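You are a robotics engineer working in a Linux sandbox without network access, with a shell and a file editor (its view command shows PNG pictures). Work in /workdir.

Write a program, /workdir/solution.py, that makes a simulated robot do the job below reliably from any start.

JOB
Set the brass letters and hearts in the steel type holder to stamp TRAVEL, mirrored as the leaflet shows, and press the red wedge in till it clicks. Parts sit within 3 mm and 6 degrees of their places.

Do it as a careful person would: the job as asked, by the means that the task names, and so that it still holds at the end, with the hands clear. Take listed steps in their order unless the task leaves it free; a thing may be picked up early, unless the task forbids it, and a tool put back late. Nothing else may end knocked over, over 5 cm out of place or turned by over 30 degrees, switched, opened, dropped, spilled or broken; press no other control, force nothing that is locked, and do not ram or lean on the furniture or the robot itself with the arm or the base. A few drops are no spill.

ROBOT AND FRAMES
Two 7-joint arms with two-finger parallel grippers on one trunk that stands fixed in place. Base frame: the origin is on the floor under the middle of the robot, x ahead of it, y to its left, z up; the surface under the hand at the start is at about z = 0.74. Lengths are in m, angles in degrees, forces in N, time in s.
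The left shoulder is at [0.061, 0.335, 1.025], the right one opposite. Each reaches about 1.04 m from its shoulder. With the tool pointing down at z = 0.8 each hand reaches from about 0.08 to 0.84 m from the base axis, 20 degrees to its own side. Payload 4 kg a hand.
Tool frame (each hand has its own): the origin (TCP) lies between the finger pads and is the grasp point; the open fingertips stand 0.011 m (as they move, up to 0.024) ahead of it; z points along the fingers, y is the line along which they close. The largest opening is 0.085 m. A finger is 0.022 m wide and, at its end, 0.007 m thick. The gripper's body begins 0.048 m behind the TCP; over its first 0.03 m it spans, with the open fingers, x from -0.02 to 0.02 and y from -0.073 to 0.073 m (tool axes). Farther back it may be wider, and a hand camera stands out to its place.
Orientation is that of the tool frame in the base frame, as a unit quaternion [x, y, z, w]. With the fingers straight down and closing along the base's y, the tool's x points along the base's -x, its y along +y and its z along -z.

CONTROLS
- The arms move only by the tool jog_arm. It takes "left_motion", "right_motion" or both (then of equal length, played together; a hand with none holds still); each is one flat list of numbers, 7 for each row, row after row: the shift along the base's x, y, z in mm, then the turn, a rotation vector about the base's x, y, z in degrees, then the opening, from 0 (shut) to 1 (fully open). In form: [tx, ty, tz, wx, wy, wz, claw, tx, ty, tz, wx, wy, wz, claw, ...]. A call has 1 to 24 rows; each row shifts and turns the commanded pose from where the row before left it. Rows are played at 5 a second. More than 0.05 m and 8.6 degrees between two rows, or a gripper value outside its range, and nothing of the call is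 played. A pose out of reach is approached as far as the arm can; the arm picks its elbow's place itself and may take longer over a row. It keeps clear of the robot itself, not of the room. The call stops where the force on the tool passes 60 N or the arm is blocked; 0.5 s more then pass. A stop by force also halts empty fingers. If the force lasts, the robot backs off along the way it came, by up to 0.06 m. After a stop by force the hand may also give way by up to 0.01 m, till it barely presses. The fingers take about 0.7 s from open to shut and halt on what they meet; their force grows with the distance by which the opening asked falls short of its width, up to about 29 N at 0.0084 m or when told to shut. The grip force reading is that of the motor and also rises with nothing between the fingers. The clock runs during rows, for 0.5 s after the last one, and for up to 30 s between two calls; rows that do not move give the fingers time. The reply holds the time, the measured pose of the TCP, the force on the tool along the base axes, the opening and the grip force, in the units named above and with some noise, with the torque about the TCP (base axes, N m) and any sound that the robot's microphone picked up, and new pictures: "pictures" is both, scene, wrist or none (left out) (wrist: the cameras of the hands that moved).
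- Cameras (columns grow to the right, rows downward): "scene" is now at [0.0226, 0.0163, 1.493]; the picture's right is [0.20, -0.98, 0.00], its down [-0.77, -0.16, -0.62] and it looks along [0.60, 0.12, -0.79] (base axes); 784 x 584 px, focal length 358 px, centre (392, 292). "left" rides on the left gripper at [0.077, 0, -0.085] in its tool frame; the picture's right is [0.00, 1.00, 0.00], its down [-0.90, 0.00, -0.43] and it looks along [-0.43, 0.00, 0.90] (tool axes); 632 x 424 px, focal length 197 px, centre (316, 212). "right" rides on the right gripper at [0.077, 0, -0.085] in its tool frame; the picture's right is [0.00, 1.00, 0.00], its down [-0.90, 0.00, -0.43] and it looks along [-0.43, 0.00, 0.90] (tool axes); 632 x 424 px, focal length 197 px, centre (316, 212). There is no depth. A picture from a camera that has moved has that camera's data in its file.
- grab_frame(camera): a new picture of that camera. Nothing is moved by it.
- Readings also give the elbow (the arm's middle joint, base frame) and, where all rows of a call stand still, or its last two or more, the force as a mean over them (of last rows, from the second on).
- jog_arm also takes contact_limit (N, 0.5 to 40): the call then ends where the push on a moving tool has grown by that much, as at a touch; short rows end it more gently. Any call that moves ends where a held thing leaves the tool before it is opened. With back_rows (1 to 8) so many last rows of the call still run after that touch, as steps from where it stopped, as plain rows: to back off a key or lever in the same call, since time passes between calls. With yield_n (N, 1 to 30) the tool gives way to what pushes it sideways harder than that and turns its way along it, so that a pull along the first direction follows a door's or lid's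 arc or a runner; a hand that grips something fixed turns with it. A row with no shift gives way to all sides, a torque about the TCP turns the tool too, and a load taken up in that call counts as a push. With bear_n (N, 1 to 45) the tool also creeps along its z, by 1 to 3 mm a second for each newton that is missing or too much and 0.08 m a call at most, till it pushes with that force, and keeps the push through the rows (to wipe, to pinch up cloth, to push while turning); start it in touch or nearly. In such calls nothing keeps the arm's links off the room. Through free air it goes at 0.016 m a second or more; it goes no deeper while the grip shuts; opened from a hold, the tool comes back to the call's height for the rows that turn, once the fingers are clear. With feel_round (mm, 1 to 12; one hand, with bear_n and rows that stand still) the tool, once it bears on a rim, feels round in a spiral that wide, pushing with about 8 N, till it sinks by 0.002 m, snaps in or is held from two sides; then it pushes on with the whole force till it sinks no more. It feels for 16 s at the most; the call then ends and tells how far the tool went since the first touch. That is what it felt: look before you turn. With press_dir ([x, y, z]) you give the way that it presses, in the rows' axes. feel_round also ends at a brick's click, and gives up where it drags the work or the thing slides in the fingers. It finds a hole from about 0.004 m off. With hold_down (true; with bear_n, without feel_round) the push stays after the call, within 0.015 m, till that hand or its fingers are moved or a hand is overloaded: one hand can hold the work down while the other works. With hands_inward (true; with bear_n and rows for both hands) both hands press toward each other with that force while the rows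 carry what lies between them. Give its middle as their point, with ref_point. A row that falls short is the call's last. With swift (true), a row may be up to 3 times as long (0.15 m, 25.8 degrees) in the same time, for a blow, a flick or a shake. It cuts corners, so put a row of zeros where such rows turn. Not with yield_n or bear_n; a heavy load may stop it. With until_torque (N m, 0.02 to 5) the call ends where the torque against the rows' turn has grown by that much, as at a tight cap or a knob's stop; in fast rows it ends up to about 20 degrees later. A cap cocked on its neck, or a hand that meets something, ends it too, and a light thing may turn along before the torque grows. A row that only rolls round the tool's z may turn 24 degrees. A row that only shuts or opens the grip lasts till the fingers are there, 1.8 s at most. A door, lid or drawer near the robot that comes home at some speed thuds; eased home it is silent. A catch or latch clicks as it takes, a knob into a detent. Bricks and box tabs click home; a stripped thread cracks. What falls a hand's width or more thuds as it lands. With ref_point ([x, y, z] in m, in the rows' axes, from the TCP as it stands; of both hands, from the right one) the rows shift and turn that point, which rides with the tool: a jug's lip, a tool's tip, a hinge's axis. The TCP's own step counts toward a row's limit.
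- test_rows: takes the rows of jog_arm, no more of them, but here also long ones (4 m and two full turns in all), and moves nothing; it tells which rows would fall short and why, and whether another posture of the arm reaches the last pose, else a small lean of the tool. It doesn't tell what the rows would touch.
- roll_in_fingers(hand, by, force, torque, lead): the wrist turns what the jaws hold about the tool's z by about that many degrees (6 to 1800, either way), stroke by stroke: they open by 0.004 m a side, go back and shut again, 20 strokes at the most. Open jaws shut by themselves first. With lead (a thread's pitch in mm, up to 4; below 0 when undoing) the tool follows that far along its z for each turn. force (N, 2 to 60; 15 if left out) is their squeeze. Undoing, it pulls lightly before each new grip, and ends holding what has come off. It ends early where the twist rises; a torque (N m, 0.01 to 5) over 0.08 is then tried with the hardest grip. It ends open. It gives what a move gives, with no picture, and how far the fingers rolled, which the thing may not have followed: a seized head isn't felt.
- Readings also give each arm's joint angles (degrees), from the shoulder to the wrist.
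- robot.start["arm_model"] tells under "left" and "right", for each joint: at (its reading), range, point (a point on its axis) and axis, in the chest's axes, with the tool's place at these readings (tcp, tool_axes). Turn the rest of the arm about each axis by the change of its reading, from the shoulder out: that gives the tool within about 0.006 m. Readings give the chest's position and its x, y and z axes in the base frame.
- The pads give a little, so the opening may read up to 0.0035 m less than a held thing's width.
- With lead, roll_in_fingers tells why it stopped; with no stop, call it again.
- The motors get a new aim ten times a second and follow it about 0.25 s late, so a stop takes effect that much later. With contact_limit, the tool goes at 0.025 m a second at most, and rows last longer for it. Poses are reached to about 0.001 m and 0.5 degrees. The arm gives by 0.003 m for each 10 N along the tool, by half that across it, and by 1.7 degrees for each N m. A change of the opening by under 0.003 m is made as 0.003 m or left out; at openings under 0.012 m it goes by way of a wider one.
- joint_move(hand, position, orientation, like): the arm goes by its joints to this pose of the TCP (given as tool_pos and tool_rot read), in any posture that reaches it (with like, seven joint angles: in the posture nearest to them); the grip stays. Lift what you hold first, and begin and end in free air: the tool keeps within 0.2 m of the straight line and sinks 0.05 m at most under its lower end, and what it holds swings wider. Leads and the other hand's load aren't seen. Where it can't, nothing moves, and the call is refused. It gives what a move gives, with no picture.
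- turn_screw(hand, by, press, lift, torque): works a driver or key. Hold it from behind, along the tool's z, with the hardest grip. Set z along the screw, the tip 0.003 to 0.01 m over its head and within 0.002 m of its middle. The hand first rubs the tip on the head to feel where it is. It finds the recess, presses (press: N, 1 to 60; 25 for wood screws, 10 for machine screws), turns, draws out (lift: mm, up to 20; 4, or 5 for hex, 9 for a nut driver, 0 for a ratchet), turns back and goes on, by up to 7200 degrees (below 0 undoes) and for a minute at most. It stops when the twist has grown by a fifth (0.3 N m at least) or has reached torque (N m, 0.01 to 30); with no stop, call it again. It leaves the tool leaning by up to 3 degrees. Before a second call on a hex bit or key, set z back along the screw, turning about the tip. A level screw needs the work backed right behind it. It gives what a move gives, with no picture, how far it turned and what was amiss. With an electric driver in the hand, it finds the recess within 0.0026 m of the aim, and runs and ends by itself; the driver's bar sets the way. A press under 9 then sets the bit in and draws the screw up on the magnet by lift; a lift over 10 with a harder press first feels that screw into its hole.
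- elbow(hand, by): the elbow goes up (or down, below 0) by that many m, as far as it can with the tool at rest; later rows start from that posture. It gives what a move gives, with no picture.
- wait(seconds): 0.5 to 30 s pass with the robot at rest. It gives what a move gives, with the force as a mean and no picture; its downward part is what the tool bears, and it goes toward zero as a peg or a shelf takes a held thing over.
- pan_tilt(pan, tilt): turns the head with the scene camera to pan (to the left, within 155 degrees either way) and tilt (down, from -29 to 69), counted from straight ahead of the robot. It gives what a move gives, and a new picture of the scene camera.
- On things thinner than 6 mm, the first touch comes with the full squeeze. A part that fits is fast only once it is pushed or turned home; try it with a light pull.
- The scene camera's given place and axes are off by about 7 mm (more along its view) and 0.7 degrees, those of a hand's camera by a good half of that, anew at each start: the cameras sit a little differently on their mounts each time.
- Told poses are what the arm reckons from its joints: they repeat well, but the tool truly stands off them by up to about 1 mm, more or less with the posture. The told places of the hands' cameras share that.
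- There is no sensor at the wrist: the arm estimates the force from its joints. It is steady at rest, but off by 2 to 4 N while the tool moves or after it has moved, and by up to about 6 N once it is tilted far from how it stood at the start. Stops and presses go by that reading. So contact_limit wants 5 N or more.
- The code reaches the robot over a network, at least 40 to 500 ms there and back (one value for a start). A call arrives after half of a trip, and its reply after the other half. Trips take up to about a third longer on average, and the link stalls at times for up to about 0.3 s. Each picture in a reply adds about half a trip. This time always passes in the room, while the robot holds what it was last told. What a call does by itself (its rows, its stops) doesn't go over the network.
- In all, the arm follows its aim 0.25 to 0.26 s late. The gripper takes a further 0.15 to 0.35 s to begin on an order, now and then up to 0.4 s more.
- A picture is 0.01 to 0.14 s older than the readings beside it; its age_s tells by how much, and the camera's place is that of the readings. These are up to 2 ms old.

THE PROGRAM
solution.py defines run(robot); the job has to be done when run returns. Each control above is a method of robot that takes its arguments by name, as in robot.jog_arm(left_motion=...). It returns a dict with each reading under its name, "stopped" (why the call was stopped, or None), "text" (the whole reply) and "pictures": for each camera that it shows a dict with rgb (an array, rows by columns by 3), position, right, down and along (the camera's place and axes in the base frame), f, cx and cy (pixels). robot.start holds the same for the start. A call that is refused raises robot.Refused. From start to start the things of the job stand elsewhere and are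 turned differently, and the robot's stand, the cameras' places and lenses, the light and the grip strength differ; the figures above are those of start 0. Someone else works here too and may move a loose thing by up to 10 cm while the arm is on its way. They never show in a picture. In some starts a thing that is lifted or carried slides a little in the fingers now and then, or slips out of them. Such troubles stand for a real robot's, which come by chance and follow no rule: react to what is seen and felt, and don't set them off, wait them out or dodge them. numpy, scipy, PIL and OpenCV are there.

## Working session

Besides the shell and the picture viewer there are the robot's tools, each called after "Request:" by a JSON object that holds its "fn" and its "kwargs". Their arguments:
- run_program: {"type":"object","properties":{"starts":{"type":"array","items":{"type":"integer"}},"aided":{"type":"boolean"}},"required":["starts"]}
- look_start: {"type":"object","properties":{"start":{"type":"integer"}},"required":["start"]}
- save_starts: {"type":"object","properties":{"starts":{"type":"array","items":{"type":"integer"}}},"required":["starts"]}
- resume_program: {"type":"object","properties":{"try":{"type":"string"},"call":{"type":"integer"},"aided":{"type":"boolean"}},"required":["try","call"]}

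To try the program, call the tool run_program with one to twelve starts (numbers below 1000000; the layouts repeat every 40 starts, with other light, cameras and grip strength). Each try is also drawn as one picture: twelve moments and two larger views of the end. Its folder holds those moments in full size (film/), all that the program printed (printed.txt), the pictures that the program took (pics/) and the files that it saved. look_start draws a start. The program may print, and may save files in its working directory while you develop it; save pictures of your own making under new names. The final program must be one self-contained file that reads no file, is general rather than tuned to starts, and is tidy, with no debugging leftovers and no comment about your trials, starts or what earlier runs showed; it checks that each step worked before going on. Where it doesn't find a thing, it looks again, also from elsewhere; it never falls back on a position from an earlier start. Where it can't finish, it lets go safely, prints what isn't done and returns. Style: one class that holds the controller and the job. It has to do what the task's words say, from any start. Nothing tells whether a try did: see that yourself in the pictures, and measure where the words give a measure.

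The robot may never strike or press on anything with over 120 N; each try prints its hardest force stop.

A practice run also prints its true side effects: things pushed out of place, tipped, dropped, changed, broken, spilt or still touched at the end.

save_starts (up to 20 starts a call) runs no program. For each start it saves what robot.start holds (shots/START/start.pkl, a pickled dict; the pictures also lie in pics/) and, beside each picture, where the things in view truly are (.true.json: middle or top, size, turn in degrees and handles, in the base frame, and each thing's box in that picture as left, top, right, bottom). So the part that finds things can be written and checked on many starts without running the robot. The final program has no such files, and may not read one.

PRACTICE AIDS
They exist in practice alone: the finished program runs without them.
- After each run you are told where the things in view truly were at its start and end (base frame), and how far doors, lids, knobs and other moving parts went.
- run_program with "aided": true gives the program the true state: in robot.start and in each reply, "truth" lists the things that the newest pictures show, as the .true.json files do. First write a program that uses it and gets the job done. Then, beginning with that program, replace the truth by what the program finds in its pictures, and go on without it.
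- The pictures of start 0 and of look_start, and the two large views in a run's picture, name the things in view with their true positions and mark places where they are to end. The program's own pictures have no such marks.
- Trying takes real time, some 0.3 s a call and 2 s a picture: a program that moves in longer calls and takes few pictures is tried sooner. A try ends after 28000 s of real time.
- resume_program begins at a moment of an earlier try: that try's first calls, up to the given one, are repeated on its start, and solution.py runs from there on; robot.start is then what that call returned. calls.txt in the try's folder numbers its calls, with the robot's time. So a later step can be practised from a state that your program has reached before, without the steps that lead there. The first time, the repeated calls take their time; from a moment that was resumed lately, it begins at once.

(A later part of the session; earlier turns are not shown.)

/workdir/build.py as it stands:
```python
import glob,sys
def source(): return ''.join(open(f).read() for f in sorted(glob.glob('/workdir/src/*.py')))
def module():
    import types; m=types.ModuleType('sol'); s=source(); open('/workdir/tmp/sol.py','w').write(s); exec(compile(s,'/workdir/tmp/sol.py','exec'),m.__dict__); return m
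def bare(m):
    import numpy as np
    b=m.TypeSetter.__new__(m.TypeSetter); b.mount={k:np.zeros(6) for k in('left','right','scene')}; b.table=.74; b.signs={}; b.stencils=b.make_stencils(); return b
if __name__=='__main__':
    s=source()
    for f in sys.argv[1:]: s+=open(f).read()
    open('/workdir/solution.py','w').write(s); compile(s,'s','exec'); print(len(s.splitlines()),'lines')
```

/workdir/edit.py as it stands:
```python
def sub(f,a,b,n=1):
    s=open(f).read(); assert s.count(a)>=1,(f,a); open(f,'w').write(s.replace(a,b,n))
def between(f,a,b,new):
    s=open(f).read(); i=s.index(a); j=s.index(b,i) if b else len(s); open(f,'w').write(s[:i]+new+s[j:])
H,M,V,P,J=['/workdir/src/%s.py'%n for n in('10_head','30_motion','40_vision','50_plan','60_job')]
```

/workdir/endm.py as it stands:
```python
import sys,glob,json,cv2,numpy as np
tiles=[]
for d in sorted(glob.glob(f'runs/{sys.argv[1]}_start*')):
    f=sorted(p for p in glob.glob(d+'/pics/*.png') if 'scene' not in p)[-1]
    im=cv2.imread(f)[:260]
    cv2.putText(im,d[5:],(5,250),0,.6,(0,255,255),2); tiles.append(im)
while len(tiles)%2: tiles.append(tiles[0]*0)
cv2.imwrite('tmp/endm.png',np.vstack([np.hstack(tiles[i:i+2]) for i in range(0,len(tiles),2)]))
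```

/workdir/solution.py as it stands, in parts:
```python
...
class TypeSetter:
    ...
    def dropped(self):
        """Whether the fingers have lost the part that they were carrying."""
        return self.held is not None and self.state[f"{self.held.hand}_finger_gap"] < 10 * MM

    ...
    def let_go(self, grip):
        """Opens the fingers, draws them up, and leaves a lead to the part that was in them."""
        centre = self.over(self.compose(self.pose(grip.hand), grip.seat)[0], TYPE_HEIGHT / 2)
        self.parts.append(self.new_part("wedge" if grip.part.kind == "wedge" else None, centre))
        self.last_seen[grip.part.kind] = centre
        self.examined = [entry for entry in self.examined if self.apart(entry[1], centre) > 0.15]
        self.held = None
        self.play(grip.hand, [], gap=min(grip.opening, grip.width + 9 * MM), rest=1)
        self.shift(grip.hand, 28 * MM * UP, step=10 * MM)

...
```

View /workdir/tmp/endm.png

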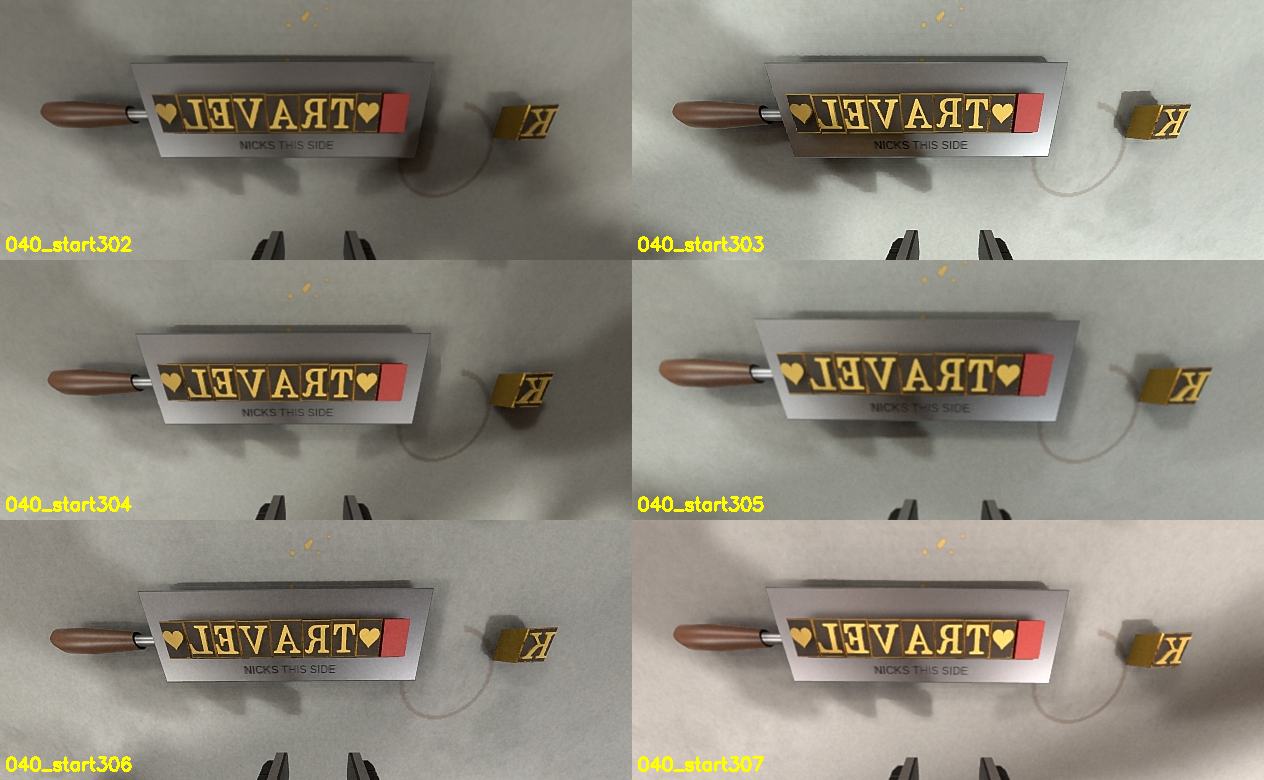

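Request:
{"fn": "run_program", "kwargs": {"starts": [308,309,310,311,312,313,314,315]}}

```text
start 308: the program ran to its end; ended at 657 s after 318 calls; force stops 0; side effects: none; picture: runs/041_start308/film.png
truly, at the start (base frame, m): brass heart middle [0.698, -0.025, 0.752], turned -147.0 degrees; letter l type middle [0.643, 0.137, 0.752], turned -98.0 degrees; letter e type middle [0.448, 0.199, 0.752], turned -87.0 degrees; letter v type middle [0.675, 0.272, 0.752], turned -107.0 degrees; letter a type middle [0.452, 0.153, 0.752], turned 41.0 degrees; letter r type middle [0.64, 0.069, 0.752], turned 101.0 degrees; letter t type middle [0.585, -0.161, 0.752], turned 4.0 degrees; brass heart middle [0.728, 0.065, 0.752], turned 169.0 degrees; locking wedge middle [0.573, 0.362, 0.748], turned -56.0 degrees; letter k type middle [0.555, -0.04, 0.752], turned -88.0 degrees; corner post middle [0.55, -0.28, 0.798], turned -90.0 degrees; corner post middle [0.61, -0.28, 0.798], turned -90.0 degrees; letter f type middle [0.655, 0.03, 0.752], turned -93.0 degrees; letter y type middle [0.667, 0.33, 0.752], turned -86.0 degrees; corner post middle [0.55, -0.34, 0.798], turned -90.0 degrees; star panel middle [0.725, -0.258, 0.789], turned -90.0 degrees
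truly, at the end (base frame, m): brass heart middle [0.56, 0.077, 0.76], turned -90.0 degrees; letter l type middle [0.56, 0.185, 0.76], turned -90.0 degrees; letter e type middle [0.56, 0.168, 0.76], turned -90.0 degrees; letter v type middle [0.56, 0.15, 0.76], turned -90.0 degrees; letter a type middle [0.56, 0.13, 0.76], turned -90.0 degrees; letter r type middle [0.56, 0.11, 0.76], turned -90.0 degrees; letter t type middle [0.56, 0.093, 0.76], turned -90.0 degrees; brass heart middle [0.56, 0.201, 0.76], turned -90.0 degrees; locking wedge middle [0.56, 0.06, 0.759], turned 90.0 degrees; brass candle cup middle [0.355, 0.596, 0.752], turned 180.0 degrees; brass candle cup middle [0.415, 0.632, 0.752], turned 180.0 degrees; brass candle cup middle [0.355, 0.668, 0.752], turned 180.0 degrees; heart figure middle [0.52, 0.6, 0.769], turned -90.0 degrees; brass candle cup middle [0.415, 0.704, 0.752], turned 180.0 degrees; five figure middle [0.52, 0.668, 0.776], turned -90.0 degrees; brass candle cup middle [0.355, 0.74, 0.752], turned 180.0 degrees
TRAVEL is set, and the wedge has clicked.

start 309: the program ran to its end; ended at 795 s after 430 calls; force stops 0; side effects: none; picture: runs/041_start309/film.png
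truly, at the start (base frame, m): brass heart middle [0.755, 0.326, 0.752], turned -94.0 degrees; letter l type middle [0.678, 0.257, 0.752], turned 9.0 degrees; letter e type middle [0.434, 0.099, 0.752], turned 92.0 degrees; letter v type middle [0.482, 0.423, 0.752], turned -137.0 degrees; letter a type middle [0.5, 0.236, 0.752], turned -34.0 degrees; letter r type middle [0.43, 0.326, 0.752], turned 11.0 degrees; letter t type middle [0.648, -0.04, 0.752], turned 94.0 degrees; brass heart middle [0.716, 0.047, 0.752], turned 93.0 degrees; locking wedge middle [0.553, -0.196, 0.748], turned 175.0 degrees; letter y type middle [0.667, 0.33, 0.752], turned -86.0 degrees; heart figure middle [0.52, 0.6, 0.769], turned -90.0 degrees; birthday candle middle [0.625, 0.59, 0.785], turned 180.0 degrees; corner post middle [0.55, -0.28, 0.798], turned -90.0 degrees; birthday candle middle [0.625, 0.629, 0.785], turned 180.0 degrees; letter k type middle [0.555, -0.04, 0.752], turned -88.0 degrees; corner post middle [0.61, -0.28, 0.798], turned -90.0 degrees
truly, at the end (base frame, m): brass heart middle [0.56, 0.077, 0.76], turned -90.0 degrees; letter l type middle [0.56, 0.185, 0.76], turned -90.0 degrees; letter e type middle [0.56, 0.168, 0.76], turned -90.0 degrees; letter v type middle [0.56, 0.15, 0.76], turned -90.0 degrees; letter a type middle [0.56, 0.13, 0.76], turned -90.0 degrees; letter r type middle [0.56, 0.11, 0.76], turned -90.0 degrees; letter t type middle [0.56, 0.093, 0.76], turned -90.0 degrees; brass heart middle [0.56, 0.201, 0.76], turned -90.0 degrees; locking wedge middle [0.56, 0.06, 0.759], turned -90.0 degrees; brass candle cup middle [0.355, 0.596, 0.752], turned -180.0 degrees; brass candle cup middle [0.415, 0.632, 0.752], turned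 -180.0 degrees; brass candle cup middle [0.355, 0.668, 0.752], turned -180.0 degrees; heart figure middle [0.52, 0.6, 0.769], turned -90.0 degrees; brass candle cup middle [0.415, 0.704, 0.752], turned -180.0 degrees; five figure middle [0.52, 0.668, 0.776], turned -90.0 degrees; brass candle cup middle [0.355, 0.74, 0.752], turned -180.0 degrees
TRAVEL is set, and the wedge has clicked.

start 310: the program ran to its end; ended at 777 s after 393 calls; force stops 0; side effects: none; picture: runs/041_start310/film.png
truly, at the start (base frame, m): brass heart middle [0.501, 0.083, 0.752], turned -146.0 degrees; letter l type middle [0.484, 0.041, 0.752], turned -107.0 degrees; letter e type middle [0.519, -0.232, 0.752], turned 74.0 degrees; letter v type middle [0.428, 0.218, 0.752], turned 56.0 degrees; letter a type middle [0.368, -0.012, 0.752], turned -159.0 degrees; letter r type middle [0.493, 0.221, 0.752], turned -18.0 degrees; letter t type middle [0.637, -0.231, 0.752], turned -112.0 degrees; brass heart middle [0.695, 0.122, 0.752], turned -89.0 degrees; locking wedge middle [0.672, 0.056, 0.748], turned 25.0 degrees; corner post middle [0.55, -0.33, 0.798], turned -90.0 degrees; corner post middle [0.61, -0.33, 0.798], turned -90.0 degrees; corner post middle [0.55, -0.39, 0.798], turned -90.0 degrees; corner post middle [0.61, -0.39, 0.798], turned -90.0 degrees; post holder middle [0.58, -0.36, 0.75], turned -90.0 degrees; letter k type middle [0.555, -0.09, 0.752], turned -88.0 degrees; steel type holder middle [0.56, 0.118, 0.749], turned -90.0 degrees
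truly, at the end (base frame, m): brass heart middle [0.56, 0.151, 0.76], turned -90.0 degrees; letter l type middle [0.56, 0.135, 0.76], turned -90.0 degrees; letter e type middle [0.56, 0.118, 0.76], turned -90.0 degrees; letter v type middle [0.56, 0.1, 0.76], turned -90.0 degrees; letter a type middle [0.56, 0.08, 0.76], turned -90.0 degrees; letter r type middle [0.56, 0.06, 0.76], turned -90.0 degrees; letter t type middle [0.56, 0.043, 0.76], turned -90.0 degrees; brass heart middle [0.56, 0.027, 0.76], turned -90.0 degrees; locking wedge middle [0.56, 0.01, 0.759], turned -90.0 degrees; brass candle cup middle [0.355, 0.546, 0.752], turned -180.0 degrees; brass candle cup middle [0.355, 0.618, 0.752], turned -180.0 degrees; brass candle cup middle [0.415, 0.582, 0.752], turned -180.0 degrees; brass candle cup middle [0.415, 0.654, 0.752], turned -180.0 degrees; heart figure middle [0.52, 0.55, 0.769], turned -90.0 degrees; brass candle cup middle [0.355, 0.69, 0.752], turned -180.0 degrees; five figure middle [0.52, 0.618, 0.776], turned -90.0 degrees
TRAVEL is set, and the wedge has clicked.

start 311: the program ran to its end; ended at 798 s after 390 calls; force stops 0; side effects: none; picture: runs/041_start311/film.png
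truly, at the start (base frame, m): brass heart middle [0.658, 0.41, 0.752], turned -142.0 degrees; letter l type middle [0.626, 0.239, 0.752], turned 30.0 degrees; letter e type middle [0.672, 0.146, 0.752], turned 121.0 degrees; letter v type middle [0.554, 0.416, 0.752], turned -73.0 degrees; letter a type middle [0.376, 0.289, 0.752], turned 67.0 degrees; letter r type middle [0.602, 0.41, 0.752], turned -124.0 degrees; letter t type middle [0.672, 0.282, 0.752], turned 100.0 degrees; brass heart middle [0.701, 0.023, 0.752], turned 170.0 degrees; locking wedge middle [0.643, 0.08, 0.748], turned -134.0 degrees; heart figure middle [0.52, 0.6, 0.769], turned -90.0 degrees; birthday candle middle [0.625, 0.59, 0.785], turned 180.0 degrees; letter k type middle [0.555, -0.04, 0.752], turned -88.0 degrees; brass candle cup middle [0.355, 0.596, 0.752], turned 180.0 degrees; brass candle cup middle [0.415, 0.632, 0.752], turned 180.0 degrees; five figure middle [0.52, 0.668, 0.776], turned -90.0 degrees; birthday candle middle [0.625, 0.629, 0.785], turned 180.0 degrees
truly, at the end (base frame, m): brass heart middle [0.56, 0.077, 0.76], turned -90.0 degrees; letter l type middle [0.56, 0.185, 0.76], turned -90.0 degrees; letter e type middle [0.56, 0.168, 0.76], turned -90.0 degrees; letter v type middle [0.56, 0.15, 0.76], turned -90.0 degrees; letter a type middle [0.56, 0.129, 0.76], turned -90.0 degrees; letter r type middle [0.56, 0.11, 0.76], turned -90.0 degrees; letter t type middle [0.56, 0.093, 0.76], turned -90.0 degrees; brass heart middle [0.56, 0.201, 0.76], turned -90.0 degrees; locking wedge middle [0.56, 0.059, 0.759], turned 90.0 degrees; brass candle cup middle [0.355, 0.596, 0.752], turned 180.0 degrees; brass candle cup middle [0.415, 0.632,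 0.752], turned 180.0 degrees; brass candle cup middle [0.355, 0.668, 0.752], turned 180.0 degrees; heart figure middle [0.52, 0.6, 0.769], turned -90.0 degrees; brass candle cup middle [0.415, 0.704, 0.752], turned 180.0 degrees; five figure middle [0.52, 0.668, 0.776], turned -90.0 degrees; brass candle cup middle [0.355, 0.74, 0.752], turned 180.0 degrees
TRAVEL is set, and the wedge has clicked.

start 312: the program ran to its end; ended at 649 s after 340 calls; force stops 0; side effects: none; picture: runs/041_start312/film.png
truly, at the start (base frame, m): brass heart middle [0.5, 0.131, 0.752], turned -46.0 degrees; letter l type middle [0.408, 0.03, 0.752], turned 68.0 degrees; letter e type middle [0.66, -0.193, 0.752], turned -53.0 degrees; letter v type middle [0.524, 0.325, 0.752], turned 131.0 degrees; letter a type middle [0.533, -0.23, 0.752], turned -147.0 degrees; letter r type middle [0.64, -0.029, 0.752], turned 4.0 degrees; letter t type middle [0.723, -0.205, 0.752], turned -103.0 degrees; brass heart middle [0.59, -0.164, 0.752], turned -180.0 degrees; locking wedge middle [0.626, 0.027, 0.748], turned -63.0 degrees; corner post middle [0.55, -0.38, 0.798], turned -90.0 degrees; corner post middle [0.61, -0.38, 0.798], turned -90.0 degrees; letter k type middle [0.555, -0.14, 0.752], turned -88.0 degrees; corner post middle [0.55, -0.44, 0.798], turned -90.0 degrees; letter y type middle [0.667, 0.23, 0.752], turned -86.0 degrees; steel type holder middle [0.56, 0.068, 0.749], turned -90.0 degrees; letter p type middle [0.667, 0.11, 0.752], turned -88.0 degrees
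truly, at the end (base frame, m): brass heart middle [0.56, 0.101, 0.76], turned -90.0 degrees; letter l type middle [0.56, 0.085, 0.76], turned -90.0 degrees; letter e type middle [0.56, 0.069, 0.76], turned -90.0 degrees; letter v type middle [0.56, 0.05, 0.76], turned -90.0 degrees; letter a type middle [0.56, 0.03, 0.76], turned -90.0 degrees; letter r type middle [0.56, 0.011, 0.76], turned -90.0 degrees; letter t type middle [0.56, -0.007, 0.76], turned -90.0 degrees; brass heart middle [0.56, -0.023, 0.76], turned -90.0 degrees; locking wedge middle [0.56, -0.04, 0.759], turned 90.0 degrees; brass candle cup middle [0.355, 0.496, 0.752], turned 180.0 degrees; brass candle cup middle [0.355, 0.568, 0.752], turned 180.0 degrees; brass candle cup middle [0.415, 0.532, 0.752], turned 180.0 degrees; brass candle cup middle [0.415, 0.604, 0.752], turned 180.0 degrees; brass candle cup middle [0.355, 0.64, 0.752], turned 180.0 degrees; five figure middle [0.52, 0.568, 0.776], turned -90.0 degrees; heart figure middle [0.52, 0.5, 0.769], turned -90.0 degrees
TRAVEL is set, and the wedge has clicked.

start 313: the program ran to its end; ended at 661 s after 306 calls; force stops 0; side effects: none; picture: runs/041_start313/film.png
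truly, at the start (base frame, m): brass heart middle [0.657, 0.321, 0.752], turned 126.0 degrees; letter l type middle [0.551, 0.166, 0.752], turned -146.0 degrees; letter e type middle [0.5, 0.009, 0.752], turned 138.0 degrees; letter v type middle [0.721, 0.017, 0.752], turned -104.0 degrees; letter a type middle [0.723, 0.224, 0.752], turned 108.0 degrees; letter r type middle [0.55, 0.026, 0.752], turned 128.0 degrees; letter t type middle [0.665, -0.094, 0.752], turned -171.0 degrees; brass heart middle [0.712, -0.125, 0.752], turned 11.0 degrees; locking wedge middle [0.786, 0.158, 0.748], turned -32.0 degrees; brass candle cup middle [0.455, 0.496, 0.752], turned -180.0 degrees; heart figure middle [0.62, 0.5, 0.769], turned -90.0 degrees; brass candle cup middle [0.515, 0.532, 0.752], turned -180.0 degrees; brass candle cup middle [0.455, 0.568, 0.752], turned -180.0 degrees; five figure middle [0.62, 0.568, 0.776], turned -90.0 degrees; brass candle cup middle [0.515, 0.604, 0.752], turned -180.0 degrees; birthday candle middle [0.725, 0.49, 0.785], turned 180.0 degrees
truly, at the end (base frame, m): brass heart middle [0.66, -0.023, 0.76], turned -90.0 degrees; letter l type middle [0.66, 0.085, 0.76], turned -90.0 degrees; letter e type middle [0.66, 0.069, 0.76], turned -90.0 degrees; letter v type middle [0.66, 0.05, 0.76], turned -90.0 degrees; letter a type middle [0.66, 0.03, 0.76], turned -90.0 degrees; letter r type middle [0.66, 0.011, 0.76], turned -90.0 degrees; letter t type middle [0.66, -0.007, 0.76], turned -90.0 degrees; brass heart middle [0.66, 0.101, 0.76], turned -90.0 degrees; locking wedge middle [0.66, -0.04, 0.759], turned -90.0 degrees; brass candle cup middle [0.455, 0.496, 0.752], turned -180.0 degrees; brass candle cup middle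 [0.455, 0.568, 0.752], turned -180.0 degrees; brass candle cup middle [0.455, 0.64, 0.752], turned -180.0 degrees; brass candle cup middle [0.515, 0.532, 0.752], turned -180.0 degrees; brass candle cup middle [0.515, 0.604, 0.752], turned -180.0 degrees; heart figure middle [0.62, 0.5, 0.769], turned -90.0 degrees; five figure middle [0.62, 0.568, 0.776], turned -90.0 degrees
TRAVEL is set, and the wedge has clicked.

start 314: the program ran to its end; ended at 618 s after 327 calls; force stops 0; side effects: none; picture: runs/041_start314/film.png
truly, at the start (base frame, m): brass heart middle [0.562, 0.441, 0.752], turned -33.0 degrees; letter l type middle [0.728, 0.249, 0.752], turned 124.0 degrees; letter e type middle [0.62, 0.132, 0.752], turned -8.0 degrees; letter v type middle [0.641, 0.284, 0.752], turned 107.0 degrees; letter a type middle [0.501, 0.146, 0.752], turned -114.0 degrees; letter r type middle [0.646, 0.452, 0.752], turned 1.0 degrees; letter t type middle [0.621, 0.194, 0.752], turned -174.0 degrees; brass heart middle [0.355, 0.009, 0.752], turned 44.0 degrees; locking wedge middle [0.443, -0.037, 0.748], turned -141.0 degrees; letter k type middle [0.555, -0.04, 0.752], turned -88.0 degrees; heart figure middle [0.52, 0.6, 0.769], turned -90.0 degrees; corner post middle [0.55, -0.28, 0.798], turned -90.0 degrees; birthday candle middle [0.625, 0.59, 0.785], turned 180.0 degrees; corner post middle [0.61, -0.28, 0.798], turned -90.0 degrees; brass candle cup middle [0.355, 0.596, 0.752], turned 180.0 degrees; birthday candle middle [0.625, 0.629, 0.785], turned 180.0 degrees
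truly, at the end (base frame, m): brass heart middle [0.56, 0.077, 0.76], turned -89.0 degrees; letter l type middle [0.56, 0.185, 0.76], turned -90.0 degrees; letter e type middle [0.56, 0.168, 0.76], turned -90.0 degrees; letter v type middle [0.56, 0.15, 0.76], turned -90.0 degrees; letter a type middle [0.56, 0.13, 0.76], turned -90.0 degrees; letter r type middle [0.56, 0.11, 0.76], turned -90.0 degrees; letter t type middle [0.56, 0.093, 0.76], turned -89.0 degrees; brass heart middle [0.56, 0.201, 0.76], turned -90.0 degrees; locking wedge middle [0.56, 0.06, 0.759], turned 91.0 degrees; brass candle cup middle [0.355, 0.596, 0.752], turned 180.0 degrees; brass candle cup middle [0.415, 0.632, 0.752], turned 180.0 degrees; brass candle cup middle [0.355, 0.668, 0.752], turned 180.0 degrees; heart figure middle [0.52, 0.6, 0.769], turned -90.0 degrees; brass candle cup middle [0.415, 0.704, 0.752], turned 180.0 degrees; five figure middle [0.52, 0.668, 0.776], turned -90.0 degrees; brass candle cup middle [0.355, 0.74, 0.752], turned 180.0 degrees
TRAVEL is set, and the wedge has clicked.

start 315: the program ran to its end; ended at 655 s after 344 calls; force stops 0; side effects: none; picture: runs/041_start315/film.png
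truly, at the start (base frame, m): brass heart middle [0.467, 0.143, 0.752], turned 28.0 degrees; letter l type middle [0.493, -0.14, 0.752], turned -38.0 degrees; letter e type middle [0.569, 0.041, 0.752], turned -162.0 degrees; letter v type middle [0.605, -0.072, 0.752], turned -5.0 degrees; letter a type middle [0.679, -0.291, 0.752], turned 51.0 degrees; letter r type middle [0.764, 0.237, 0.752], turned 51.0 degrees; letter t type middle [0.609, -0.215, 0.752], turned -145.0 degrees; brass heart middle [0.768, -0.288, 0.752], turned 145.0 degrees; locking wedge middle [0.554, -0.117, 0.748], turned 40.0 degrees; letter k type middle [0.655, -0.24, 0.752], turned -88.0 degrees; corner post middle [0.65, -0.48, 0.798], turned -90.0 degrees; corner post middle [0.65, -0.54, 0.798], turned -90.0 degrees; corner post middle [0.71, -0.48, 0.798], turned -90.0 degrees; steel type holder middle [0.66, -0.032, 0.749], turned -90.0 degrees; brass candle cup middle [0.455, 0.396, 0.752], turned 180.0 degrees; post holder middle [0.68, -0.51, 0.75], turned -90.0 degrees
truly, at the end (base frame, m): brass heart middle [0.66, -0.123, 0.76], turned -90.0 degrees; letter l type middle [0.66, -0.015, 0.76], turned -90.0 degrees; letter e type middle [0.659, -0.032, 0.76], turned -90.0 degrees; letter v type middle [0.66, -0.05, 0.76], turned -90.0 degrees; letter a type middle [0.66, -0.07, 0.76], turned -90.0 degrees; letter r type middle [0.66, -0.09, 0.76], turned -90.0 degrees; letter t type middle [0.66, -0.107, 0.76], turned -90.0 degrees; brass heart middle [0.66, 0.001, 0.76], turned -90.0 degrees; locking wedge middle [0.66, -0.14, 0.759], turned -90.0 degrees; brass candle cup middle [0.455, 0.54, 0.752], turned 180.0 degrees; brass candle cup middle [0.455, 0.468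, 0.752], turned 180.0 degrees; brass candle cup middle [0.455, 0.396, 0.752], turned 180.0 degrees; brass candle cup middle [0.515, 0.504, 0.752], turned 180.0 degrees; brass candle cup middle [0.515, 0.432, 0.752], turned 180.0 degrees; flower figure middle [0.62, 0.536, 0.773], turned -90.0 degrees; five figure middle [0.62, 0.468, 0.776], turned -90.0 degrees
TRAVEL is set, and the wedge has clicked.
```

```bash
cd /workdir; ls runs/040_start305; sed -n 60,75p runs/040_start305/calls.txt | cut -c1-260; cat runs/040_start305/printed.txt
```

```text
calls.txt
film
film.png
pics
printed.txt
solution.py
60 130.2 s jog_arm
61 131.5 s jog_arm
62 132.6 s jog_arm
63 133.6 s jog_arm
64 134.7 s jog_arm
65 137.3 s jog_arm
66 138.6 s jog_arm
67 139.6 s jog_arm
68 140.7 s jog_arm
69 141.7 s jog_arm
70 144.4 s jog_arm
71 145.3 s jog_arm
72 147.1 s jog_arm
73 148.4 s jog_arm
74 149.6 s jog_arm
75 153.6 s jog_arm
TRAVEL is set, and the wedge has clicked.
```

```bash
cd /workdir; cat runs/041_start309/pics/$(ls runs/041_start309/pics | grep json | sed -n 20p); cat dev.py | head -70
```

```text
{"position": [0.7151, 0.0469, 0.9045], "right": [-1.0, -0.0002, -0.0022], "down": [-0.0011, 0.9019, 0.4319], "along": [0.0019, 0.4319, -0.9019], "f": 196.8, "cx": 316.0, "cy": 212.0, "age_s": 0.018}

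import pickle,time,traceback,inspect,resource
class Dev(TypeSetter):
    def __init__(s,robot):
        s.log=open('log.txt','w'); s.vf=open('views.seq','wb'); s.views=[]; s.truth=[]; s.t0=time.process_time()
        super().__init__(robot)
    def advance(s):
        try: super().advance()
        except Exception: s.say('!! EXC',traceback.format_exc()); raise
    def say(s,*a):
        print(('%6.1f '%s.state['time_s']+' '.join(map(str,a))).replace('np.float64',''),file=s.log,flush=True)
    def snapshot(s,camera):
        r=s.robot.grab_frame(camera=camera); s.truth=r.get('truth',[])
        v=s.develop(camera,r['pictures'][camera]); v.n=len(s.views)
        s.views.append(None); pickle.dump(dict(camera=camera,pic=r['pictures'][camera],truth=s.truth,mount=s.mount[camera].copy(),pose=None if camera=='scene' else s.pose(camera),held=s.held and (s.held.part.kind,s.held.seat),holder=s.holder,count=s.count,parts=[(p.kind,p.centre,p.axes) for p in s.parts],heights=None if s.heights is None else s.heights.astype(np.float16)),s.vf); s.vf.flush()
        if len(s.views)>260: raise RuntimeError('dev limit')
        s.say('  pic',v.n,camera,[f.function for f in inspect.stack()[1:6] if f.function not in('look','run','advance')])
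        return v
    def play(s,hand,poses,gap=None,rest=0,**o):
        poses=list(poses); ok=super().play(hand,poses,gap,rest,**o)
        t=s.state['text']; heard=t[t.index('heard'):][:40].split('\n')[0] if 'heard' in t else ''
        if (not ok and 'contact_limit' not in o) or heard or (s.state['stopped'] and 'contact_limit' not in o): s.say('  !! play',hand,ok,s.state['stopped'],heard,poses and np.round((s.pose(hand)[0]-poses[-1][0])/MM,1),s.state[hand+'_joint angles'],s.state[hand+'_finger_gap'])
        return ok
    def true(s,kind,c):
        T=[t for t in s.truth if {'heart':'brass heart','wedge':'locking wedge','holder':'steel type holder'}.get(kind,'letter %s type'%kind.lower())==t['name']]
        return min(T,key=lambda t:np.linalg.norm(c-t['centre'])) if T else None
    def err(s,p):
        t=s.true(p.kind,p.centre)
        return '' if not t else ('err',*np.round((p.centre-t['centre'])/MM).astype(int).tolist(),round(s.wrap(s.heading(p.axes[:,0])-t['yaw'])),'tilt',t['tilt'])
    def solve_mount(s,hand,sights):
        r=super().solve_mount(hand,sights); s.say('mount',hand,r,sum(len(v.read) for v in sights),s.mount[hand].round(2)); return r
    def feel_table(s,hand):
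        super().feel_table(hand); s.say('table',s.table,round(s.pose(hand)[0][2]-.03-SHUT_REACH,4))
    def close_up(s,hand):
        r=super().close_up(hand)
        if r: s.say('!! CLOSED UP')
        return r
    def fit_holder(s,view,guess,reach):
        p,q=super().fit_holder(view,guess,reach); t=s.true('holder',p[0]); d=s.relative(guess,p)
        s.say('  holder q %.3f'%q,'moved',(d[0][:2]/MM).round(1),round(s.heading(d[1][:,0]),1),t and ('err',(((p[0]-.0385*p[1][:,0]-t['centre'])@p[1])[:2]/MM).round(1).tolist(),round(s.wrap(s.heading(p[1][:,0])-t['yaw']),1)) or ''); return p,q
    def fit_part(s,O,kind,c):
        r=super().fit_part(O,kind,c); O and s.say('  type',kind,len(O),c.round(3),r and (r.axes[:,2].round(2),r.axes[2].round(2),round(r.match,2),s.err(r))); return r
    def carve(s,O,kind,c):
        r=super().carve(O,kind,c); s.say('!! carve',kind,len(O),c.round(3),r and ((r.size/MM).round(),round(r.centre[2]-r.size[2]/2,3),round(s.heading(r.axes[:,0])),s.err(r))); return r
    def read_channel(s,v):
        n=s.count; super().read_channel(v)
        if s.count<n: s.say('!! COUNT FELL',n,s.count,'pic',v.n)
    def park(s,hand):
        if hand not in s.parked and s.twisted(hand): s.say('!! TWISTED',s.state[hand+'_joint angles'])
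        super().park(hand)
    def let_go(s,g):
        if s.dropped(): s.say('!! LOST',g.part.kind,s.pose(g.hand)[0].round(3))
        super().let_go(g)
    def set_aside(s):
        s.say('!! ASIDE'); super().set_aside()
    def take(s,g):
        s.report('plan',g); r=super().take(g)
        if not r: s.say('!! TAKE FAILED',s.state['stopped'],s.state[g.hand+'_finger_gap'])
        return r
    def confirm(s,p,g):
        r=super().confirm(p,g)
        if not r: s.say('!! no confirm')
        return r
    def plan(s,p,hands=HANDS):
        r=super().plan(p,hands)
        if not r: s.say('!! no plan',p.kind,p.centre.round(3))
        return r
    def lift_elbow(s,h):
        a=s.state[h+'_joint angles']; r=super().lift_elbow(h)
```

```bash
cd /workdir
python - <<'E'
from edit import *
sub(J,'''        """Opens the fingers, draws them up, and leaves a lead to the part that was in them."""
''','''        """Opens the fingers, draws them up, and leaves a lead to the part that was in them."""
        if self.dropped():
            print(f"The {grip.part.kind} is not in the fingers and has to be picked up again.")
''')
E
python build.py; diff solution.py runs/041_start315/solution.py
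```

```text
1596 lines
1403,1404d1402
<         if self.dropped():
<             print(f"The {grip.part.kind} is not in the fingers and has to be picked up again.")
```

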